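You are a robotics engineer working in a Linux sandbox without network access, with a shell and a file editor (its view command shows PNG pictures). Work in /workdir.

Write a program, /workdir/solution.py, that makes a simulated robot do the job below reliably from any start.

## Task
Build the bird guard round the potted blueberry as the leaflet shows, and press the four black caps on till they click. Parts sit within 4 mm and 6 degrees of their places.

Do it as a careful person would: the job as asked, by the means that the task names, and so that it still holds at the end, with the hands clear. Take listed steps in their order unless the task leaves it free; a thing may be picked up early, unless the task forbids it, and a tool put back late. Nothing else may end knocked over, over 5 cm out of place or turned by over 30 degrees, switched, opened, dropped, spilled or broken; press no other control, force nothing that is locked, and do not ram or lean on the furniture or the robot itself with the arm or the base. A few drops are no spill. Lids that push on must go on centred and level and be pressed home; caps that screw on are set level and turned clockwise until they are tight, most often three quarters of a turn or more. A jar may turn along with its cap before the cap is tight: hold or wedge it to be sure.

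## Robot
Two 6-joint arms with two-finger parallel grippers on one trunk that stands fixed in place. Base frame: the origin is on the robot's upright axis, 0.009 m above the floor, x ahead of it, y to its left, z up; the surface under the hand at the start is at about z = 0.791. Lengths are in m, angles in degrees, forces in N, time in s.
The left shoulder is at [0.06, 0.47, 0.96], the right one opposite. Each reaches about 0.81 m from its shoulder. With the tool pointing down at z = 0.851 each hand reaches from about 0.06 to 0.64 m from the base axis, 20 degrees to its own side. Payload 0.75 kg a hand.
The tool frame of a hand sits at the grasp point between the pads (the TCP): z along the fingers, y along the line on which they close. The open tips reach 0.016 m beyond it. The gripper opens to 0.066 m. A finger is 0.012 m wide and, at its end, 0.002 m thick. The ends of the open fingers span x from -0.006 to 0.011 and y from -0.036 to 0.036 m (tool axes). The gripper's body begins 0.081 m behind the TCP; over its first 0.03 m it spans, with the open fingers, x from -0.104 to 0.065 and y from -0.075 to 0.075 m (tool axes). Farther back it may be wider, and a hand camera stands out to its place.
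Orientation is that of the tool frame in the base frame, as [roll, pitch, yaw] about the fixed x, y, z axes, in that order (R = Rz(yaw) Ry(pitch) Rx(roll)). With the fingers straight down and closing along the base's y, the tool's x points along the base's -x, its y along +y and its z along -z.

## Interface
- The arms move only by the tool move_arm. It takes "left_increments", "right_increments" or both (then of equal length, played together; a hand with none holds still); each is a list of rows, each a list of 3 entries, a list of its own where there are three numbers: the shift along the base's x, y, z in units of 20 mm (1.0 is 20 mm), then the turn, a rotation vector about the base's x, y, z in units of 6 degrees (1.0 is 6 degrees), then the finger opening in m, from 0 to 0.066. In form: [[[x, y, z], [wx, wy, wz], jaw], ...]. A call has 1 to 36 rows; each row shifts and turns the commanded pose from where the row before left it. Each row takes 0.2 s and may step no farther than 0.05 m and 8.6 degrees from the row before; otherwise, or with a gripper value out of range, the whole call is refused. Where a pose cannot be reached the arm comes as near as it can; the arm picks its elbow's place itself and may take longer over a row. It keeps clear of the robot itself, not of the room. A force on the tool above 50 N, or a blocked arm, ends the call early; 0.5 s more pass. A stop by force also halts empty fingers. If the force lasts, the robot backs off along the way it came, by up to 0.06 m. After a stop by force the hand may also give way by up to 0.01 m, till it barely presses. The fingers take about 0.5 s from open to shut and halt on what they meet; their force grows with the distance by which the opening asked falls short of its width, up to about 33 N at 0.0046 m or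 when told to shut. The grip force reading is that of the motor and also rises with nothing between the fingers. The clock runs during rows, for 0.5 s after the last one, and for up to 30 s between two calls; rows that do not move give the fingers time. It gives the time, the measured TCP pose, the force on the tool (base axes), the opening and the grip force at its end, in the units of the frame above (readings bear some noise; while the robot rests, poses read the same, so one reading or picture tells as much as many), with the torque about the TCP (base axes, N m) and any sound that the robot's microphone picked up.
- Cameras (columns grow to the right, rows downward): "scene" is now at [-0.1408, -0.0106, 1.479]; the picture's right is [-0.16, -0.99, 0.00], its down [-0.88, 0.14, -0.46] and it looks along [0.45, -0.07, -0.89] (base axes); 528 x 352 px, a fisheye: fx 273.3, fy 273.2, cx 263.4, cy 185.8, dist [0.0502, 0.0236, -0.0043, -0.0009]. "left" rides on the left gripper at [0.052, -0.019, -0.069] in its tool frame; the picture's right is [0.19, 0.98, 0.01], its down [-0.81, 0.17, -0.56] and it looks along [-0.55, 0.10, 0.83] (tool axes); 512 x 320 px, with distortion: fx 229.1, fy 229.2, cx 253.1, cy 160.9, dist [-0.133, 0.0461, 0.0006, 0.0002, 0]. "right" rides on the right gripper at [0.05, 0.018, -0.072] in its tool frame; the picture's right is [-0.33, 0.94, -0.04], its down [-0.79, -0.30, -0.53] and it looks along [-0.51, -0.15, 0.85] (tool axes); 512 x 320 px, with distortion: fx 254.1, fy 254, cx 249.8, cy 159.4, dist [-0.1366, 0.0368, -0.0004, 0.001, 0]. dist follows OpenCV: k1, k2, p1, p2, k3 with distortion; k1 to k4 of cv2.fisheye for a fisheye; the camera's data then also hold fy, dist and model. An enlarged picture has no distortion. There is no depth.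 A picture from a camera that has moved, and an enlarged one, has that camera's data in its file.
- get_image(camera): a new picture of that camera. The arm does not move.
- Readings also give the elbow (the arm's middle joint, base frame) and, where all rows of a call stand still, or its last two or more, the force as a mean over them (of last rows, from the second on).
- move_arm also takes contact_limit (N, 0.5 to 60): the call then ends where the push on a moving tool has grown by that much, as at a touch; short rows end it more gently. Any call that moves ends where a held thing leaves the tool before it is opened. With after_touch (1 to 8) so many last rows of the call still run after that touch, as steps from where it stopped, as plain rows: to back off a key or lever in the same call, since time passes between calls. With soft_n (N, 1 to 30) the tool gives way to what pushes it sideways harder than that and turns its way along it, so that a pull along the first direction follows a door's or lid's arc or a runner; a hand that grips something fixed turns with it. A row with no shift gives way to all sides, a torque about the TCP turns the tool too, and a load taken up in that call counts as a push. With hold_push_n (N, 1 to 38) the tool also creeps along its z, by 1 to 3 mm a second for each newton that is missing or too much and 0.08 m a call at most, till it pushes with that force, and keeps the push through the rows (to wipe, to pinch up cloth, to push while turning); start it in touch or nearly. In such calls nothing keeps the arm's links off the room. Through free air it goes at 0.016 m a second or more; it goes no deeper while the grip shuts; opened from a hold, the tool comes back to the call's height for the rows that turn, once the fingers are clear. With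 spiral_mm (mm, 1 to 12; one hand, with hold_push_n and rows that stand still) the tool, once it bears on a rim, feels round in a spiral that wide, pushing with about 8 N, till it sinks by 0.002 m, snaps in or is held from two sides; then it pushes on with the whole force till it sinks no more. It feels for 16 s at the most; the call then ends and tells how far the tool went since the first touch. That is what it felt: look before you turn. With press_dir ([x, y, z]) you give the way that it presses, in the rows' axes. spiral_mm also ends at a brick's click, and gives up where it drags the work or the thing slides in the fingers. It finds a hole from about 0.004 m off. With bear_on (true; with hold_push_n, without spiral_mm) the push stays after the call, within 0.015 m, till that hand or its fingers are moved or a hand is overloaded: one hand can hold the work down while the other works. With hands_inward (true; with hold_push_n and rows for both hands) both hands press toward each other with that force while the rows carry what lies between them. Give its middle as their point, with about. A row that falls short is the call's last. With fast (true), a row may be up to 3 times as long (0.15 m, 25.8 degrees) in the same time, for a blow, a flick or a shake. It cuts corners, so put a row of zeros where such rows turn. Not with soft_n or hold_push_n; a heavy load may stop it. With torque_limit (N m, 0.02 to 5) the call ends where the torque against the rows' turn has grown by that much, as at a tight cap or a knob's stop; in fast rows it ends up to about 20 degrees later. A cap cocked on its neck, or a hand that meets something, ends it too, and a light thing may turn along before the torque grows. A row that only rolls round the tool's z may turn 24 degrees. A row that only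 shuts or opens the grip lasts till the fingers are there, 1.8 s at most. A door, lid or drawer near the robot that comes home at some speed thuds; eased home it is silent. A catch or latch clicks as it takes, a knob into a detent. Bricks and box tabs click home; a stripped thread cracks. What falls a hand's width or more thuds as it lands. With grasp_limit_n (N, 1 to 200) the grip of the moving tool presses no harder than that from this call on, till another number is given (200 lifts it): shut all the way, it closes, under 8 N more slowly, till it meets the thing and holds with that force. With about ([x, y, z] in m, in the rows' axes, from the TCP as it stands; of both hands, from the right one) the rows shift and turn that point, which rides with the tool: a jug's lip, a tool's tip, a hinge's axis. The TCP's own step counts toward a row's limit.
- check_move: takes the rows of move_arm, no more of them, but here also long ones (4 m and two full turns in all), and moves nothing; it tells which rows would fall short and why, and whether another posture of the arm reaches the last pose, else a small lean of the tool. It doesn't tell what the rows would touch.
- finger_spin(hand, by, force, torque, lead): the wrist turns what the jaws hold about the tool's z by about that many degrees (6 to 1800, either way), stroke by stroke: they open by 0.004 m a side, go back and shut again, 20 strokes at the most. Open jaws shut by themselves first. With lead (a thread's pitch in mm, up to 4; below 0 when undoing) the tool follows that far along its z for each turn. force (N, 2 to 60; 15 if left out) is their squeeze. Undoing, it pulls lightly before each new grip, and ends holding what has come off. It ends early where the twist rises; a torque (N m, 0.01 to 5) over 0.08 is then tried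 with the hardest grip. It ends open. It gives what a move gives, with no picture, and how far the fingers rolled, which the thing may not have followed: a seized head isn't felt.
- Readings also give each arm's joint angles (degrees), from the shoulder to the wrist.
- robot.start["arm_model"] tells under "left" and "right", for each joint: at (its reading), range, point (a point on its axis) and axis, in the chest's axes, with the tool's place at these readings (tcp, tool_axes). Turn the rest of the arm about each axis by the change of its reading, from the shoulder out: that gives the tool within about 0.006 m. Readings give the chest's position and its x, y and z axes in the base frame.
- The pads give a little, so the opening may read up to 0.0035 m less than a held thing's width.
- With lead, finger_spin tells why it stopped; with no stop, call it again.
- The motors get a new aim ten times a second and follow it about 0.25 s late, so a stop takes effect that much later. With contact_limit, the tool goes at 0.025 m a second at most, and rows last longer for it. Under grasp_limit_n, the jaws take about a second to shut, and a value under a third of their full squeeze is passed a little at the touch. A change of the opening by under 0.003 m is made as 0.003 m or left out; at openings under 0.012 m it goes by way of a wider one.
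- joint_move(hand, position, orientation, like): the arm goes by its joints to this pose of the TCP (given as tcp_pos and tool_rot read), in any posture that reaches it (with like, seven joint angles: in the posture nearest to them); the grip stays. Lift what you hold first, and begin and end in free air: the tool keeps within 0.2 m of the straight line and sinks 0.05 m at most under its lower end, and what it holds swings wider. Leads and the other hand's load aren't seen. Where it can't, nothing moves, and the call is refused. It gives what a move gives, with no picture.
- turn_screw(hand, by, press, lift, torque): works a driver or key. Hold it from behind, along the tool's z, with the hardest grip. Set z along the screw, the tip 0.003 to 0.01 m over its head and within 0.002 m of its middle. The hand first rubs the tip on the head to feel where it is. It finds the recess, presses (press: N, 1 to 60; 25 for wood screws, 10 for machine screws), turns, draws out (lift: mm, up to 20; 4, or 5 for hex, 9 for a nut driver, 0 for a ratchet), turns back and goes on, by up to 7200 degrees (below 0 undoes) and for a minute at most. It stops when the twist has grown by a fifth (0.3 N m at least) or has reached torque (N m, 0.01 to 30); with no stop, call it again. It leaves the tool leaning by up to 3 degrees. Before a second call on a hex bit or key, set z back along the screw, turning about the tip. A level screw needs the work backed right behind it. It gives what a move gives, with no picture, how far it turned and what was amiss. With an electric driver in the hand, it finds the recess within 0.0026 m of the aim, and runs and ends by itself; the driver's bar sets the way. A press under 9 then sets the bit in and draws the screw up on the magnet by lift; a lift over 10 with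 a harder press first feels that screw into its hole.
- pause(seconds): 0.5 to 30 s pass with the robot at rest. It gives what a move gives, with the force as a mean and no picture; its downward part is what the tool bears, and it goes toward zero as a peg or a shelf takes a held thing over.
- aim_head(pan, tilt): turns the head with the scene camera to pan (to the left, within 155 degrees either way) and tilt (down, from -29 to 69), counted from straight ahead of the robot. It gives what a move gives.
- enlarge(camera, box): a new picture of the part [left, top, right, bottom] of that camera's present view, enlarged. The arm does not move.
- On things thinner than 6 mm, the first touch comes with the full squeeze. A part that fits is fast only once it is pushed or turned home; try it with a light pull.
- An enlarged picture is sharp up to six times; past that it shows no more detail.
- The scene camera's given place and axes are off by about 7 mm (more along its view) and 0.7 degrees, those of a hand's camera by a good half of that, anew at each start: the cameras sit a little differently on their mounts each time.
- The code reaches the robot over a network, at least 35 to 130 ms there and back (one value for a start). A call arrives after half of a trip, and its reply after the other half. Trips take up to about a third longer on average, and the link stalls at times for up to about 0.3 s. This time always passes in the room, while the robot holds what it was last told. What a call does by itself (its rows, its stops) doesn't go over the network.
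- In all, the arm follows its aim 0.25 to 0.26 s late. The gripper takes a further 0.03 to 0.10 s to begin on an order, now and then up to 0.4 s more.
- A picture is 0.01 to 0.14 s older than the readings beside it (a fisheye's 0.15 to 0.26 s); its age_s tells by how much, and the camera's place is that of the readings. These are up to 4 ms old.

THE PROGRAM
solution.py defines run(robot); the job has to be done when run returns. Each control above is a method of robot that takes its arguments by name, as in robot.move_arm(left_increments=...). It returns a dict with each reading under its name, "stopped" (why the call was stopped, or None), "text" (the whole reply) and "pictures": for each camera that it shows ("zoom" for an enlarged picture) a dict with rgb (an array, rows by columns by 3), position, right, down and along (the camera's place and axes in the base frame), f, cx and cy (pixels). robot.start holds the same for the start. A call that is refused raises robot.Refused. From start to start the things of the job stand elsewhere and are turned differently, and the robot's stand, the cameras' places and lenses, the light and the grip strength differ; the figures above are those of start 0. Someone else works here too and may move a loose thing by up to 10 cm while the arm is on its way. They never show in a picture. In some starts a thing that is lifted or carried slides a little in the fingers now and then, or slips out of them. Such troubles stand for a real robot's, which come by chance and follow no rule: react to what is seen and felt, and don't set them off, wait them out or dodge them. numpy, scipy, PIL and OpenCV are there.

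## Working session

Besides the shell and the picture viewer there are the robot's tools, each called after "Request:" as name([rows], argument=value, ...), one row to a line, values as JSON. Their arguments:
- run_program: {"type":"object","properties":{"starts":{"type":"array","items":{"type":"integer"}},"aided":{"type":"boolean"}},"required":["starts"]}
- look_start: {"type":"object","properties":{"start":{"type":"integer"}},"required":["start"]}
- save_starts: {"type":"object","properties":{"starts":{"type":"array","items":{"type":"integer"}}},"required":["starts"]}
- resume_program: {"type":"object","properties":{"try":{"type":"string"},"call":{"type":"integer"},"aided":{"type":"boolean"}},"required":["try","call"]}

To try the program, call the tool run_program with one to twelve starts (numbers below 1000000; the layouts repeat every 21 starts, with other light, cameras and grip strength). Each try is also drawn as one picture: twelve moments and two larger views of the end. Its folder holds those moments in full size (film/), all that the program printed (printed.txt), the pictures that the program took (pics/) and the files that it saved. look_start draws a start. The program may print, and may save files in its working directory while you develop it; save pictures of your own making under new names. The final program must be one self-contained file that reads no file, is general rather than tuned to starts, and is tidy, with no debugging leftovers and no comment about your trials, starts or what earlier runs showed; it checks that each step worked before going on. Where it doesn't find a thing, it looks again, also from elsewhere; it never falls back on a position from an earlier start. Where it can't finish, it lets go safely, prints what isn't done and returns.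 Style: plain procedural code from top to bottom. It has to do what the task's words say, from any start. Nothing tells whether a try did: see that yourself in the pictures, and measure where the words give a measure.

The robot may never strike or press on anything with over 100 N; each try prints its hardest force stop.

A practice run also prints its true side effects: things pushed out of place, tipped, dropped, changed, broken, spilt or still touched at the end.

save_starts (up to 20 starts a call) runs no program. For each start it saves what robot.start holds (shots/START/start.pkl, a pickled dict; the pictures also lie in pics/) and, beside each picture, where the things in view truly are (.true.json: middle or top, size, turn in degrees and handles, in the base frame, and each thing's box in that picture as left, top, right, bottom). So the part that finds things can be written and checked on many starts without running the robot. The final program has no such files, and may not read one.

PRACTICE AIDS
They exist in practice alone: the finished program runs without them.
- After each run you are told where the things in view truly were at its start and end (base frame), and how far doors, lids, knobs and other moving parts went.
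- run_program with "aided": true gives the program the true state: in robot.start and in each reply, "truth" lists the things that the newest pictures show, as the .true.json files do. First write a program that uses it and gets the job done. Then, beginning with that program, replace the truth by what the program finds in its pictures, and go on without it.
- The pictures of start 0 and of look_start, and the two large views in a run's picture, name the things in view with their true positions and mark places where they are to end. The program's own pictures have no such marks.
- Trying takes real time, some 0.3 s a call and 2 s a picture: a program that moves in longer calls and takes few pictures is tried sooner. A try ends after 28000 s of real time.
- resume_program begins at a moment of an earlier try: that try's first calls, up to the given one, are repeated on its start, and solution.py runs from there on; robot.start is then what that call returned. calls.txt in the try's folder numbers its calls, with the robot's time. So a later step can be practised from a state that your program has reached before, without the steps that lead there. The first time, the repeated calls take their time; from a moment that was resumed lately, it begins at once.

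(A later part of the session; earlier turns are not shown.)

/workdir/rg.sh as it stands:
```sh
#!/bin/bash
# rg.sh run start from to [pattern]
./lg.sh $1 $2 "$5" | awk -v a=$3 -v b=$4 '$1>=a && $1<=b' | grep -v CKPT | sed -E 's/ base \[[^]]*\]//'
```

```bash
cd /workdir && cat src/d_motion.py; cat off.py; cat dev.py
```

```text
# ---------------------------------------------------------------- driving the arms

OPEN = 0.066
REST = np.array([0, -42, 92, 0, 100, 0.0])
SAG = np.array([0, 0.18, 0.12, 0.7, 0.4, 0])  # degrees that a joint hangs below its command per N m
GIVE = np.array([0, 0.21, 0.22, 0.7, 0.5, 0])  # and that its command must lead it per N m of a push


def friction(hand, q):
    """By how many degrees each joint stops short of its command."""
    return np.array([0.08, 0.15 + 0.1 * abs(gravity_torques(hand, q)[1]), 0.3, 0.15, 0.15, 0.02])


def reading_error(hand, q):
    """True joint angles less their readings."""
    return arms[hand]['offsets'] + arms[hand]['flex'] * gravity_torques(hand, q)


def read_pose(reply, hand):
    T = shift(*reply[hand + '_tcp_pos'])
    T[:3, :3] = Rotation.from_euler('xyz', reply[hand + '_tool_rot'], degrees=True).as_matrix()
    return T


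def as_read(hand):
    """Turns a pose of the truly mounted arm into one as the robot reckons it."""
    return shift(*shoulder(hand)) @ inv(arms[hand]['shoulder'])


def take_readings(reply):
    state['reply'] = reply
    for hand, arm in arms.items():
        arm['read'] = inverse(hand, inv(as_read(hand)) @ read_pose(reply, hand))
        arm['q'] = arm['read'] + reading_error(hand, arm['read'])
        arm['width'] = reply[hand + '_gripper_width']
        arm['slipped'] |= f'({hand} hand): the held thing left' in str(reply.get('stopped'))
        if arm['held']:
            arm['held']['pose'] = tool_pose(hand) @ inv(arm['grip'])


def tool_pose(hand):
    return forward(hand, arms[hand]['q'])


def resting_command(hand):
    """The joint command that would hold the arm where it is, were there no friction."""
    q = arms[hand]['read']
    return q - SAG * gravity_torques(hand, q)


def send(hand, commands, **options):
    """Move through these joint commands, a row for each."""
    arm, rows = arms[hand], []
    poses = as_read(hand) @ forward(hand, [arm['command'], *commands])
    for A, B in zip(poses, poses[1:]):
        step = between(A, B)
        n = int(max(np.linalg.norm(step[:3]) / 0.049, np.degrees(np.linalg.norm(step[3:])) / 8.5)) + 1
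        rows += [[(step[:3] / n / 0.02).tolist(), (np.degrees(step[3:]) / n / 6).tolist(), float(arm['jaw'])]] * n
    arm['command'] = commands[-1]
    for i in range(0, len(rows), 36):
        reply = state['robot'].move_arm(**{hand + '_increments': rows[i:i + 36]}, **options)
        take_readings(reply)
        state['clicks'] += any(sound in str(reply.get('heard')) for sound in ('click', 'snap'))
        if reply['stopped'] or 'out of reach' in reply['text']:
            arm['command'] = arm['read'] if reply['stopped'] else resting_command(hand)
            raise Setback(f"the {hand} arm was stopped ({reply['stopped'] or 'out of reach'})")


def drive(hand, path, free=True):
    """Follow true joint angles, allowing for sag and friction. In free air, learn from where the arm ends up."""
    arm, commands = arms[hand], []
    last = arm['q'] if free else arm['aim']
    lead = np.clip(arm['command'] - resting_command(hand), -friction(hand, last), friction(hand, last)) \
        if free else arm['lead']
    for q in path:
        moving = np.abs(q - last) > 0.06
        lead = np.where(moving, friction(hand, q) * np.sign(q - last), lead)
        last = np.where(moving, q, last)
        read = q - reading_error(hand, q)
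        commands.append(read - SAG * gravity_torques(hand, read) + lead)
    arm['aim'], arm['lead'] = path[-1], lead
    send(hand, commands)
    if free:
        arm['command'] = arm['command'] + 0.5 * np.clip(arm['q'] - path[-1], -1.5, 1.5)


def straight(hand, poses, step):
    """Joint angles along straight lines from the first tool pose through the others."""
    way = []
    for A, B in zip(poses, poses[1:]):
        d = between(A, B)
        n = int(max(np.linalg.norm(d[:3]), 0.15 * np.linalg.norm(d[3:])) / step) + 1
        way += [nudge(A, d * (i + 1) / n) for i in range(n)]
    path = inverse(hand, np.array(way))
    if path[:, 2].min() < 17 or path[:, 4].min() < 6 or np.abs(np.diff([arms[hand]['q'], *path], axis=0)).max() > 60:
        raise Setback(f'the {hand} arm cannot go straight there')
    return path


def glide(hand, *poses, step=0.008):
    drive(hand, straight(hand, [tool_pose(hand), *poses], step))


def feel(hand, *poses, step=0.003):
    """Glide on from the last aim while in touch with something."""
    drive(hand, straight(hand, [forward(hand, arms[hand]['aim']), *poses], step), free=False)


def settle(hand, pose, within, point=(0, 0, 0), height=0.002):
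    """Correct the tool's pose till this point of it is within that distance sideways and that height."""
    for _ in range(5):
        miss = apply(tool_pose(hand), point) - apply(pose, point)
        if np.linalg.norm(miss[:2]) < within and abs(miss[Z]) < height \
                and np.linalg.norm(between(tool_pose(hand), pose)[3:]) < 0.005 + 10 * within:
            return
        glide(hand, shift(z=miss[Z] * (abs(miss[Z]) < height)) @ pose)


def set_jaw(hand, opening, **options):
    arms[hand].update(jaw=min(opening, OPEN), slipped=False)
    send(hand, [arms[hand]['command']], **options)


# ---------------------------------------------------------------- keeping clear

def gripper_things(hand, tool, opening):
    finger = shift(y=opening / 2)
    return [{'kind': kind, 'pose': pose, 'hand': hand} for kind, pose in
            (('finger', tool @ finger), ('finger', tool @ np.diag([1, -1, 1, 1]) @ finger), (hand, tool))]


def arm_things(hand, q=None, opening=None):
    _, fore, _, tool = links(hand, arms[hand]['q'] if q is None else q)
    return gripper_things(hand, tool, arms[hand]['width'] if opening is None else opening) \
        + [{'kind': 'forearm', 'pose': fore, 'hand': hand}]


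def cloud(group):
    return np.vstack([body(t) for t in group])


def barrier(group):
    return (np.array([middle_of(t) for t in group], np.float32),
            np.array([shapes[t['kind']]['radius'] for t in group]), [walls([t]) for t in group])


def surroundings(*left_out):
    return without(things, *left_out) + state['room'] + [dict(state['board'], kind='kit')] * state['keep high']


def gap(points, obstacles, enough=0.03):
    """The least distance from the points to a barrier, or enough if it is more."""
    middles, radii, solids = obstacles
    points = np.float32(points)
    near = (points ** 2).sum(1)[:, None] - 2 * points @ middles.T + (middles ** 2).sum(1) < (radii + enough) ** 2
    for i in np.flatnonzero(near.any(0)):
        planes, first = solids[i]
        distances = points[near[:, i]] @ planes[:, :3].T + planes[:, 3]
        enough = min(enough, np.maximum.reduceat(distances, first, axis=1).min())
    return enough


def stride(hand, a, b):
    """Roughly how far the hand travels between two postures."""
    poses = forward(hand, np.linspace(a, b, 5))
    marks = poses[:, :3] @ np.array([[0, 0, 0, 1], [0.25, 0, 0, 1], [0, 0.25, 0, 1], [0, 0, -0.25, 1]]).T
    return np.linalg.norm(np.diff(marks, axis=0), axis=1).sum(0).max() + 1e-6


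def levelled(hand, q):
    """The posture, changed so that a held plant stays upright."""
    arm = arms[hand]
    if not arm['held'] or arm['held']['kind'] != 'plant':
        return q
    tool = forward(hand, q)
    up = (tool @ inv(arm['grip']))[:3, Z]
    return inverse(hand, nudge(tool, [0, 0, 0, *unit(np.cross(up, [0, 0, 1])) * np.arccos(min(up[Z], 1))]))


def branch(hand, q, toward, boldness):
    """A random posture near this one, but higher."""
    if chance.random() < 0.4:
        return inverse(hand, shift(*chance.uniform(0, 0.2 * boldness) * chance.normal([0, 0, 1], 0.4)) @ forward(hand, q))
    q = q + chance.uniform(0, boldness, 6) * (toward - q)
    up = chance.uniform(0, 50 * boldness)
    bend = up * chance.uniform(-0.2, 1.5)
    return q + [0, -up, bend, 0, (up - bend) * np.cos(np.radians(q[3])), 0]


def route(hand, goal):
    """Postures that lead to the goal clear of everything, or None."""
    arm = arms[hand]
    held, start = arm['held'], arm['q']
    obstacles = barrier(surroundings(held) + arm_things(OTHER[hand]))

    def room(q):
        level = levelled(hand, q)
        moving = arm_things(hand, level, max(arm['width'], arm['jaw']))
        if held:
            moving.append({'kind': held['kind'], 'pose': moving[2]['pose'] @ inv(arm['grip'])})
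        return gap(cloud(moving), obstacles) if np.abs(level - q).max() < 8 or strain(level) < 0.9 else -1

    ends = [(forward(hand, q)[:3, 3], room(q) - 0.002) for q in (start, goal)]

    def clear(a, b):
        for q in chance.permutation(np.linspace(a, b, int(stride(hand, a, b) / 0.015) + 2)):
            tcp = forward(hand, q)[:3, 3]
            if room(q) < min(margin, *(free + 6 * margin * np.linalg.norm(tcp - end) for end, free in ends)):
                return False
        return True

    trees = [[start]], [[goal]]
    for attempt in range(1200 * (ends[1][1] > -0.004)):
        margin = 0.02 - 0.012 * attempt / 1200
        own, others = trees[attempt % 2], trees[1 - attempt % 2]
        way = own[int(len(own) * chance.random() ** 2)]
        if attempt:
            way = way + [branch(hand, way[-1], others[0][0], min(1, 0.2 + attempt / 200))]
            if strain(way[-1]) > 5 or not clear(*way[-2:]):
                continue
            own.append(way)
        onward = min(others, key=lambda other: np.abs((other[-1] - way[-1]) * [1, 3, 2, 1, 1, 0.5]).sum())
        if clear(way[-1], onward[-1]):
            way = (way + onward[::-1])[::1 - 2 * (attempt % 2)]
            for i in [*range(1, len(way) - 1)] * 3:
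                tighter = (way[i - 1] + 2 * way[i] + way[i + 1]) / 4
                if clear(way[i - 1], tighter) and clear(tighter, way[i + 1]):
                    way[i] = tighter
            return way
    return None


def travel(hand, goal, opening=None):
    """Go to a posture by a clear way; the other arm, if idle, makes room when it is near."""
    arm, other = arms[hand], OTHER[hand]
    if opening is not None:
        arm['jaw'] = opening
    may_leave = goal is not REST and not arms[other]['held']
    crowded = gap(cloud(arm_things(hand, goal)), barrier(arm_things(other)), 0.07) < 0.06
    way = None if may_leave and crowded else route(hand, goal)
    if way is None and may_leave:
        rest(other)
        way = route(hand, goal)
    if way is None:
        raise Setback(f'the {hand} arm finds no clear way')
    reached = np.cumsum([0] + [stride(hand, a, b) for a, b in zip(way, way[1:])])
    rows = int(reached[-1] / (0.026 if arm['held'] else 0.034)) + 3
    pace = np.minimum(np.minimum(np.arange(rows) + 1, np.arange(rows, 0, -1)), 3)
    progress = np.cumsum(pace) / pace.sum() * reached[-1]
    path = np.transpose([np.interp(progress, reached, joint) for joint in np.transpose(way)])
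    drive(hand, [levelled(hand, q) for q in path])


def rest(hand):
    if np.abs(arms[hand]['q'] - REST).max() > 8:
        travel(hand, REST)


def viewpoints(hand, target, headings, tilts, distances, rolls=(0,)):
    """Postures in which the hand's camera sees the target past the fingers."""
    mount = arms[hand]['mount']
    bearing, tilt, distance, roll = grid(headings, tilts, distances, rolls)
    sight = shift(*target) @ turn(Z, bearing) @ turn(Y, 180 - tilt) @ turn(Z, roll) @ shift(z=-distance)
    postures = inverse(hand, sight @ turn(Y, lean(mount) - 15) @ shift(*-mount[:3, 3]))
    return postures[strain(postures) < 0.5]


def look(points, cameras=('scene', 'left', 'right'), margin=0.015):
    """Enlarged views of the points from those cameras that see enough of them."""
    views = []
    for camera in cameras:
        eye = camera_pose(camera)[:3, 3]
        if np.mean(hidden(eye, points, blockers())) < 0.94 \
                and (camera == 'scene' or np.linalg.norm(points.mean(0) - eye) < 0.5):
            views.append(snap(camera, points[~hidden(eye, points, arm_things('left') + arm_things('right'))], margin))
    return [view for view in views if view]


def blockers(*left_out):
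    return without(things, *left_out) + arm_things('left') + arm_things('right')
"offline harness"
import glob,pickle,time,sys,os
for f in sorted(glob.glob('/workdir/src/[a-z]_*.py')): exec(compile(open(f).read(),f,'exec'))
state.update({'in vain':[],'searches':0,'keep high':False});np.set_printoptions(precision=2,suppress=True,linewidth=170)
class Replay:
    def __init__(s,L): s.L=L;s.i=0
    def enlarge(s,camera,box):
        u=(box[0]+box[2])/2;v=(box[1]+box[3])/2
        return {'pictures':{'zoom':s.L[1+int(round((u-160)/102))+3*(v>180)]['pic']}}
def load(n):
    L=[l for l in pickle.load(open(f'runs/014_start{n}/log.pkl','rb')) if l['tag']!='move']
    state.update({'robot':Replay(L),'lens':{'scene':L[0]['pic']},'head error':np.eye(4)}); things.clear()
    T=[]
    for l in L:
        for t in l['truth']:
            if not any(t['name']==o['name'] and t['centre']==o['centre'] for o in T): T.append(t)
    return T
def tile(ims,cols):
    W=max(i.shape[1] for i in ims);rows=[]
    for r in range(0,len(ims),cols):
        row=np.zeros((max(i.shape[0] for i in ims[r:r+cols]),W*cols,3),np.uint8)
        for k,i in enumerate(ims[r:r+cols]): row[:i.shape[0],k*W:k*W+i.shape[1]]=i
        rows.append(row)
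    return np.vstack(rows)
def bgr(v): return np.clip(v['image'][...,::-1]-20,0,255).astype(np.uint8)
NS=[0,2,3,7,13,16,18,33]
def overlay(v,ths,blockers=(),sc=1,im=None,gain=1.3):
    if im is None: im=cv2.resize((255*(bgr(v)/255.)**(1/gain)).astype(np.uint8),None,fx=sc,fy=sc,interpolation=cv2.INTER_CUBIC)
    for t in ths:
        if not len(shapes[t['kind']]['edges']): continue
        p,n,i=draw_edges(v,t['pose'],outline(v,t['kind'],t['pose'],[b for b in blockers if b is not t]));p,n=p[i],n[i]
        if not len(p): continue
        o,w=nearest_edges(v,p,n,2)
        for a,oo,ww in zip(p,o,w): cv2.circle(im,tuple(np.round(((a+.5)*sc-.5)*8).astype(int).tolist()),7,(0,255,255) if ww>0 and abs(oo)<1 else (0,0,255),-1,cv2.LINE_AA,3)
    return im
NAME={'base':'guard base','post':'grooved post','panel':'mesh panel','roof':'mesh roof','saucer':'little saucer','plant':'potted blueberry','scarer':'bird scarer','cap':'post cap'}
def fake_arms(n=4):
    s=pickle.load(open(f'shots/{n}/start.pkl','rb'))
    for hand in SIDE:
        mount=inv(read_pose(s,hand))@given_pose(s['pictures'][hand])
        arms[hand]={'shoulder':shift(*shoulder(hand)),'offsets':np.zeros(6),'flex':np.zeros(6),'given mount':mount,'mount':mount,'jaw':OPEN,'held':None,'q':REST.copy(),'width':OPEN}
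    draw_robot()
exec(open('truth.py').read().replace('def things','def tthings').replace(' things(m)',' tthings(m)'))
def world(n):
    "things from the truth of layout n"
    c,z,yaw,k,R,T=frame(n);draw_kit(k/1000);state['board height']=z
    B=shift(*c,z)@turn(Z,yaw);state['board']={'kind':'board','pose':B@shift(-mm(37.5))}
    things[:]=[{'kind':'base','pose':B,'fitted':True},state['board']]
    state['room'] = [{'kind': 'stand', 'pose': np.eye(4)}, {'kind': 'bench', 'pose': state['board']['pose']}]
    for kind in HOLDERS:
        for x,y in HOLDERS[kind]: things.append({'kind':kind,'pose':state['board']['pose']@shift(mm(x),mm(y))})
    for kind in('saucer','plant','roof','cap'):
        seen=[]
        for t in T:
            if t['name']==NAME[kind] and not any(np.linalg.norm(np.subtract(t['centre'],s)[:2])<.012 for s in seen) and len(seen)<COUNT.get(kind,1):
                seen.append(t['centre']);p=np.array(t['centre']);P=shift(p[0],p[1],floor_height(p))
                things.append({'kind':kind,'pose':P@(LYING[chance.integers(24)] if kind=='cap' else turn(Z,yaw))})
def gs(T): return 't%.0f h%.0f'%(180-lean(T),heading(T[:3,2]))
def ck(run,n,c):
    (s,a,t),lens,step,args=pickle.load(open(f'runs/{run}_start{n}/ck/{c}.pkl','rb'))
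    state.update(s,lens=lens);arms.update({h:dict({'slipped':False},**x) for h,x in a.items()});things[:]=t;draw_robot();draw_kit(state['scale']);return args
LEV=pickle.load(open('/workdir/lev.pkl','rb'))
def dump(path):
    (s,a,t),vs,part,T=pickle.load(open(path,'rb'))
    state.update(s);arms.update({h:dict({'slipped':False},**x) for h,x in a.items()});things[:]=t;draw_robot();draw_kit(state['scale'])
    M,P=LEV.get(path.split('runs/')[1].split('/')[0],(np.eye(4),state['board']['pose']));state['board']['pose']=P
    for v in vs:
        if v['camera']=='scene': v['eye']=M@v['eye']
        if 'white' in v and int(path.split('runs/')[1][:3])<=20: v['white']=np.float32(.6*v['white']+.4*v['white'].mean())
    return [dict({'white':state.get('white'),'play':np.repeat([0.0006, 0.003], 3)*(v['camera']!='scene'),**v},image=cv2.imdecode(v['image'],1).astype(np.float32)+20) for v in vs],part,T
def md(d): return np.r_[d[:3] * 1000, np.degrees(d[3:])].round(1)
def floor_height(p): return float(height_at(relief(),np.array(p)))
def crop(v,t,r=32,sc=2):
    p=np.clip(project(v,middle_of(t)).astype(int),r,np.array(v['image'].shape[1::-1])-r);w={k:v[k] for k in('camera','f','eye')}
    w.update(image=v['image'][p[1]-r:p[1]+r,p[0]-r:p[0]+r],centre=v['centre']-p+r);return overlay(w,[t],things,sc,gain=1.6)
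def label(im,s): cv2.putText(im,s,(1,11),0,.38,(255,255,0),1,cv2.LINE_AA);return im
LYING=shift(z=.0125)@lying([83],15)@shift(z=-.0165)
# ================================================================ DEV ONLY
import pickle as _pk, time as _tm, traceback as _tb, os as _os
np.set_printoptions(precision=1, suppress=True, linewidth=200)
_D = {'n': 0, 't': 0, 'truth': [], 'pic': 0, 'calls': [], 'w0': _tm.time()}
_NAME = {'base':'guard base','post':'grooved post','panel':'mesh panel','roof':'mesh roof','saucer':'little saucer','plant':'potted blueberry','scarer':'bird scarer','cap':'post cap'}
def log(*a):
    with open('log.txt', 'a') as f: print('#%d %.0fs' % (_D['n'], _D['t']), *a, file=f)
def md(d): return np.r_[d[:3] * 1000, np.degrees(d[3:])]
class _Robot:
    def __init__(s, r): s.r = r; s.start = r.start; s.Refused = r.Refused
    def __getattr__(s, name):
        def call(**k):
            rep = getattr(s.r, name)(**k); _D['n'] += 1; _D['t'] = rep.get('t', _D['t'])
            if rep.get('truth') and rep.get('pictures'):
                if _D.get('last') not in ('enlarge', 'get_image'): _D['truth'] = []
                _D['truth'] += rep['truth']
            _D['last'] = name
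            if name == 'move_arm':
                _D['calls'].append((_D['n'], {h: arms[h].get('command') for h in arms}, {a: b for a, b in rep.items() if a not in ('pictures', 'truth')}))
                odd = [l for l in rep['text'].replace('. ', '\n').split('\n') if any(w in l.lower() for w in ('sound', 'click', 'thud', 'reach', 'micro', 'heard'))]
                if rep['stopped'] or odd: log('!!', rep['stopped'], odd)
            return rep
        return call
def _overlay(v, ths, blk):
    im = (255 * (np.clip(v['image'][..., ::-1] - 20, 0, 255) / 255.) ** .75).astype(np.uint8).copy()
    for t in ths:
        p, n, i = draw_edges(v, t['pose'], outline(v, t['kind'], t['pose'], without(blk, t))); p, n = p[i], n[i]
        if not len(p): continue
        o, w = nearest_edges(v, p, n, 2)
        for a, oo, ww in zip(p, o, w): cv2.circle(im, tuple(np.round(a * 8).astype(int).tolist()), 7, (0, 255, 255) if ww > 0 and abs(oo) < 1 else (0, 0, 255), -1, cv2.LINE_AA, 3)
    return im
def _save(tag, views, ths, blk):
    if not views: return
    _os.makedirs('o', exist_ok=True)
    ims = [_overlay(v, ths, blk) for v in views]; H = max(i.shape[0] for i in ims)
    cv2.imwrite('o/%04d_%s.jpg' % (_D['n'], tag), np.hstack([np.pad(i, ((0, H - i.shape[0]), (0, 4), (0, 0))) for i in ims]), [1, 90])
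def _world(): return ({k: v for k, v in state.items() if k not in ('robot', 'lens')}, arms, things)
def _dump(tag, views, part):
    _os.makedirs('o', exist_ok=True)
    vs = [dict({k: v[k] for k in ('camera', 'f', 'centre', 'eye', 'white') if k in v}, image=cv2.imencode('.jpg', np.clip(v['image'] - 19.5, 0, 255).astype(np.uint8), [1, 97])[1]) for v in views]
    _pk.dump((_world(), vs, part, _D['truth']), open('o/%04d_%s.pkl' % (_D['n'], tag), 'wb'))
def _err(part):
    c = [u for u in _D['truth'] if u['name'] == _NAME[part['kind']] and 'centre' in u]
    if not c: return ''
    u = min(c, key=lambda u: np.linalg.norm(middle_of(part) - u['centre']))
    return 'err %s lean %.1f/%s' % (1000 * (middle_of(part) - u['centre']), lean(part['pose']), u.get('tilt'))
def ckpt(tag, *args):
    _os.makedirs('ck', exist_ok=True)
    _pk.dump((_world(), {c: dict(l, rgb=np.zeros(l['rgb'].shape[:2] + (0,))) for c, l in state['lens'].items()}, _D.get('step'), args), open('ck/%d.pkl' % _D['n'], 'wb')); log('CKPT', tag, 'wall %.0f cpu %.0f' % (_tm.time() - _D['w0'], _tm.process_time()))
def _wrap(name):
    def deco(g):
        f = globals()[name]; globals()[name] = lambda *a, **k: g(f, *a, **k)
    return deco
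@_wrap('best_match')
def _(f, *a, **k):
    r = f(*a, **k); _D['score'] = r[1]; return r
@_wrap('match')
def _(f, part, views, *a):
    P = part['pose']; _D['views'] = views; _dump(part['kind'], views, part)
    try: return f(part, views, *a)
    finally:
        log('match', part['kind'], ''.join(v['camera'][0] for v in views), '%.2f' % _D['score'], md(between(P, part['pose'])), '' if _D.get('meas') else _err(part))
        _save(part['kind'], views, [part], blockers())
@_wrap('measure')
def _(f, part, seat):
    B = things[0]['pose']; _D['meas'] = 1
    try: r = f(part, seat)
    finally: _D['meas'] = 0
    log('  to seat', md(r), 'base', md(between(B, things[0]['pose']))[[0, 1, 2, 5]], _err(part)); _save(part['kind'], _D['views'], guard() + [part], blockers()); return r
@_wrap('plan')
def _(f, *a):
    p = f(*a); log('plan', p['hand'], p['way'], '%.1f' % p['cost'], 'grip', p['grip'][:3, 3] * 1000, 't%.0f' % (180 - lean(p['grip'])), [inverse(p['hand'], P @ p['grip']).round().astype(int).tolist() for P in p['poses']]); return p
@_wrap('take')
def _(f, hand, part, grip):
    r = f(hand, part, grip); log('took', hand, part['kind'], r, 'width %.1f' % (arms[hand]['width'] * 1000), state['reply'][hand + '_gripper_force'], md(between(grip, arms[hand]['grip'])) if r else ''); return r
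@_wrap('persevere')
def _(f, *a):
    _D['step'] = len(guard()) - 1; ckpt('step %d %s' % (_D['step'], a[1:2])); return f(*a)
@_wrap('sits')
def _(f, part, seat):
    n = _D['n']; r = f(part, seat)
    if _D['n'] > n and not r: log('NOT SEATED', part['kind'])
    return r
@_wrap('match_held')
def _(f, *a):
    r = f(*a); _D['score'] = r[1]; return r
@_wrap('match_loose')
def _(f, *a):
    r = f(*a); _D['score'] = r[1]; return r
@_wrap('seat_part')
def _(f, *a):
    ckpt('seat_part', *a); return f(*a)
@_wrap('survey')
def _(f, view):
    r = f(view); log('survey', *['%s%d' % (t['kind'][:2], 100 * t.get('score', 0)) for t in things if t['kind'] != 'board' and not t.get('fitted')]); _save('survey', [view], things, things); _dump('survey', [view], None); return r
@_wrap('find_parts')
def _(f, view, kind, *a):
    if view['camera'] != 'scene': _dump('search', [view], None)
    r = f(view, kind, *a)
    if view['camera'] != 'scene': log('search', view['camera'], kind, [(1000 * middle_of(t), t['score']) for t in loose(kind)]); _save('search', [view], things, things)
    return r
@_wrap('solve_calibration')
def _(f, s):
    r = f(s); _pk.dump((s, _world()), open('cal.pkl', 'wb'))
    res = np.array([md(between(r[0], forward(h, q + reading_error(h, q)) @ arms[h]['mount'] @ shift(*(r[1] - 1) * T[:3, 3]) @ T)) for h, q, T in s])
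    log('calibration n', len(s), 'k %.4f' % (r[1] * state['scale'] * 1000), 'rms*10', res.std(0) * 10, r[0][:3, 3] * 1000, *[arms[h]['offsets'] for h in SIDE]); return r
def _guarded(f, *a):
    try: return f(*a)
    except Setback as e:
        log('SETBACK', e, [fr.name for fr in _tb.extract_tb(e.__traceback__) if fr.name not in ('_', '<lambda>')][1:]); _D['bad'] = _D.get('bad', 0) + 1
        if _D['bad'] > _D.get('patience', 8): raise RuntimeError('too many')
        raise
for _name in ('advance', 'rack_panels', 'move_base'): _wrap(_name)(_guarded)
@_wrap('bear_down')
def _(f, hand, point):
    ckpt('bear_down', hand, point); _D['press'] = tool_pose(hand), hand
    try: return f(hand, point)
    finally: _D['press'] = None
@_wrap('send')
def _(f, hand, *a, **k):
    try: return f(hand, *a, **k)
    finally:
        if _D.get('press'): log('  press', md(between(_D['press'][0], tool_pose(hand))), state['reply'][hand + '_wrist_force'], state['clicks'])
def restore(robot, path):
    (s, a, t), lens, _D['step'], args = _pk.load(open(path, 'rb'))
    state.update({'keep high': False}); state.update(s, robot=robot, lens=lens); arms.update({h: dict({'slipped': False}, **x) for h, x in a.items()}); things[:] = t; draw_robot(); draw_kit(state['scale']); _D['n'] = int(path.split('/')[-1][:-4])
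    return args
def steps(first=0, last=99):
    for i, (kind, seat) in enumerate(seats()):
        if first <= i <= last:
            state['seat'] = seat; persevere(advance, kind, seat)
    leave_off(); ckpt('end')
_run = run
def run(robot):
    try: experiment(_Robot(robot))
    except Exception as e:
        log(_tb.format_exc()); print('FAILED', repr(e))
    _pk.dump(_D['calls'], open('calls.pkl', 'wb'))
```

```bash
cd /workdir && sed -n 95,299p src/c_vision.py
```

```text
    return apply(thing['pose'], shapes[thing['kind']]['middle'])


def without(group, *left_out):
    return [t for t in group if not any(t is other for other in left_out)]


def move_group(group, pose):
    """Give the first thing this pose; the others go along."""
    move = pose @ inv(group[0]['pose'])
    for thing in group:
        thing['pose'] = move @ thing['pose']


def walls(solid_things, grow=0.0):
    """The planes of all their convex solids, and where each solid's planes begin."""
    planes = [np.zeros((0, 4))]
    for thing, extra in zip(solid_things, np.broadcast_to(grow, len(solid_things))):
        back = inv(thing['pose'])
        planes += [p @ back - [0, 0, 0, extra] for p in shapes[thing['kind']]['planes']]
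    return np.vstack(planes).astype(np.float32), np.cumsum([len(p) for p in planes])[:-1]


def hidden(eye, points, blockers, target=None):
    """Which points the blockers hide from the eye."""
    middle = points.mean(0)
    ray, radius = unit(middle - eye), np.linalg.norm(points - middle, axis=1).max()
    near = [t for t in blockers if np.linalg.norm(np.cross(apply(t['pose'], shapes[t['kind']]['middle']) - eye, ray))
            < radius + shapes[t['kind']]['radius']]
    if not near:
        return np.zeros(len(points), bool)
    planes, first = walls(near, [0.003 if 'hand' in t else -0.0002 if t is target else -0.001 for t in near])
    a = planes[:, :3] @ np.float32(eye) + planes[:, 3]
    b = np.float32(points) @ planes[:, :3].T + planes[:, 3]
    crossing = a / (a - b + 1e-12)
    enter = np.maximum.reduceat(np.where(a > 0, np.where(b > 0, 2, crossing), 0), first, axis=1)
    leave = np.minimum.reduceat(np.where((a <= 0) & (b > 0), crossing, 1), first, axis=1)
    return (enter < leave).any(1)


def contour(profile, eye):
    """Edge samples along the outline of a round surface, as seen from the eye."""
    r, z = profile.T
    cosines = (r[:-1] + np.diff(r) / np.diff(z) * (eye[Z] - z[:-1])) / (np.hypot(eye[X], eye[Y]) + 1e-9)
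    edges = []
    for side in (-1, 1):
        angles = np.arctan2(eye[Y], eye[X]) + side * np.arccos(np.clip(cosines, -1, 1))
        for i, a in enumerate(angles):
            if abs(cosines[i]) < 1:
                edges.append(line(*arc(0, z[i:i + 2], r[i:i + 2], np.array([a, a]))[:, :3], 0.0018))
            n = round(abs(a - angles[i - 1]) * r[i] / 0.0018) if i else 0
            if n:
                edges.append(arc(0, z[i], r[i], np.linspace(angles[i - 1], a, 2 * n + 1)[1::2]))
    return edges


def outline(view, kind, pose, blockers=()):
    """The visible edge samples of a thing: their points and directions in its own frame."""
    eye, target = view['eye'][:3, 3], {'kind': kind, 'pose': pose}
    edges = np.vstack([shapes[kind]['edges']]
                      + [e for profile in shapes[kind]['profiles'] for e in contour(profile, apply(inv(pose), eye))])
    return edges[~hidden(eye, apply(pose, edges[:, :3]), [target, *blockers], target)]


def draw_edges(view, pose, edges):
    """Where edge samples fall in a view, their normals there, and which of them lie inside it."""
    points = apply(pose, edges[:, :3])
    pixels = project(view, points)
    normals = unit(project(view, apply(pose, edges[:, :3] + 1e-4 * edges[:, 3:])) - pixels)[:, ::-1] * [1, -1]
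    return pixels, normals, framed(view, points)


# ---------------------------------------------------------------- matching shapes to pictures

def edge_field(view, blur):
    """Per pixel, the edges' direction nearby as a doubled angle; of length 1 where it is clear."""
    if 'edges' not in view:
        image = np.log(view['image'])
        gx, gy = cv2.Scharr(image, -1, 1, 0) / 32, cv2.Scharr(image, -1, 0, 1) / 32
        mean = np.full(3, 1 / 3, np.float32)
        field = np.dstack([(gx * gx - gy * gy) @ mean, 2 * (gx * gy) @ mean, (gx * gx + gy * gy) @ mean])
        floor = max(0.012 ** 2, 6 * np.percentile(field[::3, ::3, 2], 35))
        view['edges'] = field / (field[..., 2:] + np.float32(3 * floor))
    if blur not in view:
        field = cv2.GaussianBlur(view['edges'], (0, 0), blur)
        view[blur] = field[..., :2] / (field[..., 2:] * 0.8 + 0.2)
    return view[blur]


def agreement(view, field, edges, pose, poses):
    """Summed over the edge samples, how well they lie on the field's edges, for poses turned about like pose."""
    _, n, _ = draw_edges(view, pose, edges)
    doubled = np.float32([n[:, X] ** 2 - n[:, Y] ** 2, 2 * n[:, X] * n[:, Y]]).T.ravel()
    points = np.float32(np.c_[edges[:, :3], np.ones(len(edges))].T)
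    sums = []
    for part in np.array_split(poses, len(poses) // 2000 + 1):
        P = (np.float32(projection(view) @ part).reshape(-1, 4) @ points).reshape(len(part), 3, -1)
        depth = np.maximum(P[:, Z], 1e-3)
        found = cv2.remap(field, P[:, X] / depth, P[:, Y] / depth, cv2.INTER_LINEAR)
        sums.append(found.reshape(len(part), -1) @ doubled)
    return np.concatenate(sums)


def rate(views, kind, poses, blur, blockers):
    """The mean agreement for each of several poses near the first one."""
    total, count = np.zeros(len(poses)), 0
    for view in views:
        edges = outline(view, kind, poses[0], blockers)
        edges = edges[draw_edges(view, poses[0], edges)[2]]
        if len(edges):
            total += agreement(view, edge_field(view, blur), edges, poses[0], poses)
            count += len(edges)
    return total / max(count, 25)


def scatter(poses, freedom, about, count):
    """The poses, followed by random ones near them; each row of freedom is a typical step about that point."""
    steps = chance.normal(size=(count, len(freedom))) @ freedom
    moves = shift(*(about + steps[:, :3]).T)
    moves[:, :3, :3] = Rotation.from_rotvec(steps[:, 3:]).as_matrix()
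    return np.concatenate([poses, moves @ shift(*-about) @ poses[np.arange(count) % len(poses)]])


def home_in(views, kind, pose, freedom, blockers, about):
    """The pose that agrees best with the views, by a random search from coarse to fine."""
    poses = pose[None]
    for size, blur, count, keep in ((1, 3, 1500, 40), (0.3, 2, 1000, 25), (0.12, 1, 700, 8), (0.04, 1, 300, 1)):
        poses = scatter(poses, size * freedom, about, count)
        poses = poses[np.argsort(-rate(views, kind, poses, blur, blockers))[:keep]]
    return poses[0]


def nearest_edges(view, pixels, normals, reach):
    """Along each normal: the offset to the likeliest edge within reach, and its weight."""
    offsets = span(reach + 1.5, 0.5)
    colours = 0
    for along in range(-2, 3):
        middles = pixels + along * normals[:, ::-1] * [1, -1]
        colours = colours + colours_at(view, middles[:, None] + normals[:, None] * offsets[:, None])
    slope = np.sqrt((((colours[:, 2:] - colours[:, :-2]) / colours.mean(1, keepdims=True)) ** 2).mean(2))
    a, b, c = slope[:, :-2], slope[:, 1:-1], slope[:, 2:]
    peak = (b >= a) & (b > c) & (b > 0.012)
    where = np.where(peak, offsets[2:-2] + 0.25 * (a - c) / np.minimum(a - 2 * b + c, -1e-9), 0)
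    weight = np.minimum(b / 0.06, 1) * peak
    best = np.arange(len(pixels)), (weight * np.exp(-1.4 * (where / reach) ** 2)).argmax(1)
    return where[best], weight[best]


def edge_equations(view, thing, blockers, reach):
    """For the thing's visible edge samples: place, pixels moved per metre, offset to the edge seen, and weight."""
    edges = outline(view, thing['kind'], thing['pose'], without(blockers, thing))
    pixels, normals, inside = draw_edges(view, thing['pose'], edges)
    points, pixels, normals = apply(thing['pose'], edges[inside, :3]), pixels[inside], normals[inside]
    M = projection(view)
    slope = (normals @ M[:2, :3] - (normals * pixels).sum(1)[:, None] * M[Z, :3]) / apply(M, points)[:, 2:]
    return points, slope, *(nearest_edges(view, pixels, normals, reach) if len(points) else ([], []))


def fit(views, groups, blockers, reaches=(3, 2, 2), expected=None):
    """Move rigid groups of things onto their edges. Each group comes with its typical steps, each view with its play.

    The steps count from where the groups are, or for the first from the pose in which it was expected."""
    sizes = [len(freedom) for _, freedom in groups] + [6] * len(views)
    slots = [slice(end - n, end) for n, end in zip(sizes, np.cumsum(sizes))]
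    total = np.zeros(sum(sizes))
    if expected is not None:
        total[slots[0]] = between(expected, groups[0][0][0]['pose']) @ np.linalg.pinv(groups[0][1])
    for reach in reaches:
        equations = [(np.zeros((0, len(total))), [], [])]
        for view, view_slot in zip(views, slots[len(groups):]):
            for (group, freedom), slot in zip(groups, slots):
                for thing in group[:1] + [t for t in group[1:] if t['kind'] in ('post', 'roof')]:
                    points, slope, miss, weight = edge_equations(view, thing, blockers, reach)
                    J = np.zeros((len(points), len(total)))
                    J[:, slot] = np.c_[slope, np.cross(points - group[0]['pose'][:3, 3], slope)] @ freedom.T
                    J[:, view_slot] = -np.c_[slope, np.cross(points - view['eye'][:3, 3], slope)] * view['play']
                    equations.append((J, miss, weight))
        J, miss, weight = (np.concatenate(column) for column in zip(*equations))
        step = np.zeros(len(total))
        for width in np.geomspace(reach / 1.5, max(0.7, reach / 5), 6):
            w = 0.3 * weight / (1 + ((J @ step - miss) / width) ** 2) ** 2
            step = np.linalg.solve(J.T @ (J * w[:, None]) + np.eye(len(total)), J.T @ (w * miss) - total)
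        total += step
        for (group, freedom), slot in zip(groups, slots):
            move_group(group, nudge(group[0]['pose'], step[slot] @ freedom))
        for view, slot in zip(views, slots[len(groups):]):
            view['eye'] = nudge(view['eye'], step[slot] * view['play'])


def best_match(views, kind, guesses, freedom, blockers, about=None):
    """Search round each guess; give the best pose, and its agreement with the views from about 0 to 1."""
    results = []
    for guess in guesses:
        pivot = apply(guess, shapes[kind]['middle']) if about is None else about
        steps = freedom + np.c_[np.cross(freedom[:, 3:], guess[:3, 3] - pivot), np.zeros((len(freedom), 3))]
        for start, favour in ((home_in(views, kind, guess, freedom, blockers, pivot), 0), (guess, 0.02)):
            thing, copies = {'kind': kind, 'pose': start}, [dict(view) for view in views]
            fit(copies, [([thing], steps)], blockers, expected=guess)
            results.append((thing['pose'], rate(copies, kind, thing['pose'][None], 1, blockers)[0] + favour))
    return max(results, key=lambda result: result[1])


def leeway(sideways, upward, tilt, yaw):
    """Typical steps of a standing thing, from mm and degrees."""
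    return np.diag(np.r_[np.array([sideways, sideways, upward]) / 1000, np.radians([tilt, tilt, yaw])])
```

```bash
cd /workdir && grep -n "post\|POST" src/b_shapes.py; ./rg.sh 028 109 160 330 | cut -c1-220 | head -60
```

```text
4:POST_SHOULDER, POST_TOP, POST_HALF = 168, 188.5, 11.1
8:HOLDERS = {'post': [(-98.2 + 70 * i, 309.8) for i in range(4)],  # fixed to the board, from its middle
85:    h, top = POST_HALF, POST_SHOULDER
86:    pin = [(4.2, top), (4.2, 185), (2.3, POST_TOP)]
87:    shapes['post'] = shape(
91:                  square((h + 2.7) / 2, 0, (h - 2.7) / 2, 2)), circle(0, POST_TOP, 2.3, 8)], [pin])
92:    shapes['pin'] = shape(scale, [lathe(pin, range(0, 360, 45))], [circle(0, POST_TOP, 2.3, 8)], [pin])
131:    for kind, half_x, half_y in (('post', 18.7, 18.7), ('panel', 9, RAIL_HALF), ('scarer', 10, 10)):
134:            edges += [rectangle(x, y, z, half_x, half_y, 3) for z in (0, HOLDER_TOP)] * (kind == 'post')
160 match plant slr 0.73 [0.3 0.4 0.1 0.2 -0.1 0] 
160 to seat [-1.6 0.5 -2.8 -0.1 0.5 0] err [5.6 4.4 0.3] lean 0.5/0
167 match plant slr 0.69 [0.2 0.6 0.4 0 0 0] 
167 to seat [0 -0.3 -0.5 0 -0.1 0] err [5.7 4.3 -0.1] lean 0.1/0
167 plan left seat 0.4 grip [0 0 156.7] t45 [[-2,25,82,46,78,-103],[23,36,64,43,61,-73]]
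170 match post sl 0.75 [0.3 0.1 -0.3 0 0 -0.7] err [1.2 3.2 0] lean 0.0/0
173 took left post True width 21.9 33.0 [-0.6 -0.3 -2.1 -0.3 -0.5 0.3]
176 match post sl 0.70 [0.4 -0.7 -3.8 -0.4 -0.3 0.3] err [2.5 -10.5 14.1] lean 0.9/11
176 plan left seat 0.1 grip [-0.4 0.1 158.5] t45 [[23,36,63,44,62,-73]]
177 !! stopped in row 1 (left hand): the held thing left the tool; the commanded pose is now the measured one []
177 SETBACK the left arm was stopped (stopped in row 1 (left hand): the held thing left the tool; the commanded pose is now the measured one) ['advanc
187 survey ro71 po82 po80 po76 po58 pa83 pa83 pa79 pa84 sc80 ca68 ca66
187 SETBACK no hand can take the post to its place ['advance','carry_on','plan']
193 survey ro71 po82 po80 po76 po51 pa83 pa83 pa79 pa84 sc80 ca68 ca60
193 SETBACK no hand can take the post to its place ['advance','carry_on','plan']
199 survey ro71 po82 po80 po77 pa83 pa83 pa79 pa84 sc80 ca69 ca65
199 plan left seat 0.4 grip [0 0 156.7] t45 [[-2,12,103,48,71,-107],[23,36,64,43,61,-74]]
202 match post sl 0.76 [0.1 0 -0.3 0 0 -0.2] err [1.5 2.2 0.1] lean 0.0/0
205 took left post True width 21.9 33.0 [-0.4 0.4 0.9 0.2 0 0]
208 match post sl 0.81 [1.4 0.8 -1.1 0.3 -0.4 0] err [2.2 3.5 -1.8] lean 0.1/0
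208 plan left seat 0.1 grip [-0.3 0.1 158.7] t45 [[23,36,64,44,61,-73]]
214 match post slr 0.72 [-1 0.1 0.8 -0.3 0.3 0] 
214 to seat [-0.5 1.3 -39.7 3.6 4.3 -0.1] err [2.9 4.5 -0.4] lean 5.5/6
222 match post slr 0.79 [0.8 -0.6 -0.2 -0.3 -0.3 -0.1] 
222 to seat [-0.1 -0.2 -11.7 0.2 0.3 0.2] err [3 4.5 -1] lean 0.4/1
229 match post slr 0.75 [0.1 0 0.2 0 0 -0.2] 
229 to seat [-0.3 -0.1 -0.1 0 0 0.2] err [2.8 3.9 -0.6] lean 0.0/0
229 plan left hand over 3.1 grip [0 0 75.8] t55 [[38,-1,150,-115,35,144],[48,12,92,54,43,-72]]
233 match post slr 0.74 [0.3 0.1 -0.3 0 0 -0.3] err [1.8 2.4 0.1] lean 0.0/0
238 took left post True width 22.0 33.0 [0.4 0.4 0.3 0 0 0.4]
242 match post slr 0.74 [0.4 0.7 1.4 0.4 0.6 0.3] err [4.2 3.7 -0.1] lean 1.0/1
242 plan left hand over 2.7 grip [-0.8 0.2 74.7] t56 [[60,18,84,46,35,-58]]
247 match post slr 0.73 [0.2 0.8 -0.7 -1 -0.1 0] err [5.1 3.6 -0.3] lean 0.9/1
253 took right post True width 22.0 33.3 [0.2 -0.1 -0.3 -0.2 0.1 0.1]
255 plan right seat 0.6 grip [0.2 -0.1 156.5] t55 [[50,48,46,-46,49,61]]
262 match post slr 0.73 [0 -0.1 -0.2 -0.1 -0.1 -0.1] 
262 to seat [0.6 0.8 -39.6 -4 3 -0.1] err [3.9 5.6 0.5] lean 5.0/5
271 match post slr 0.75 [0 0.2 -0.9 0.2 0.3 0.3] 
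271 to seat [-0.5 -0.1 -11.1 -0.1 0.1 -0.5] err [3.7 4.9 -0.6] lean 0.2/0
278 match post slr 0.69 [0.1 -0.1 0.6 -0.1 0 0.1] 
278 to seat [-0.2 0 -0.3 0.2 0.1 -0.2] err [3.5 5.2 -0.4] lean 0.2/0
278 plan left seat 0.5 grip [0 0 156.7] t45 [[18,17,96,-29,27,39],[45,34,67,35,46,-53]]
281 match post sl 0.78 [0.7 0.1 -0.1 -0.1 0 0.1] err [1 4 0.2] lean 0.0/0
285 took left post True width 22.0 32.8 [0.5 -0.1 0.8 0 -0.1 0]
288 match post sl 0.88 [-0.3 -0.4 0.2 0.1 0.7 0] err [2.3 4.3 0.2] lean 1.1/0
288 plan left seat 0.2 grip [-1.2 0.6 157.3] t46 [[45,33,68,37,45,-55]]
295 match post slr 0.74 [1 -0.9 0 -0.8 -0.3 0.1] 
295 to seat [-4 2 -40.1 4.1 4.8 -0.7] err [4.7 3.8 -0.2] lean 6.3/6
303 match post slr 0.72 [1 -2.3 -0.2 -1 -0.4 0.1] 
303 to seat [0.4 -0.1 -11.2 0.6 0.4 -0.3] err [4.7 4.2 -0.6] lean 0.7/1
310 match post slr 0.73 [0.1 0.3 0.7 0 0 0.2] 
310 to seat [0 -0.1 -0.5 0 0 -0.2] err [4.8 4.3 -0.2] lean 0.0/0
318 survey ro71 po62 pa83 pa83 pa78 pa83 sc80 ca87 ca83
318 plan left seat 1.6 grip [-8.7 0 78.2] t75 [[8,39,77,-17,63,-90],[68,35,102,-89,70,135]]
321 match post sl 0.46 [-0.4 -0.9 0 0 0 -0.1] err [11.8 11.9 -12.8] lean 90.0/103
327 took left post True width 22.0 32.8 [0 -0.2 0.4 -0.2 -0.1 0]
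330 match post sl 0.47 [-2.6 -0.3 -13 -12.1 4.2 1.6] err [4.2 16.9 -4.7] lean 77.6/104
330 plan left seat 0.4 grip [-3.9 -0.2 80.5] t62 [[65,31,99,-76,62,121]]
```

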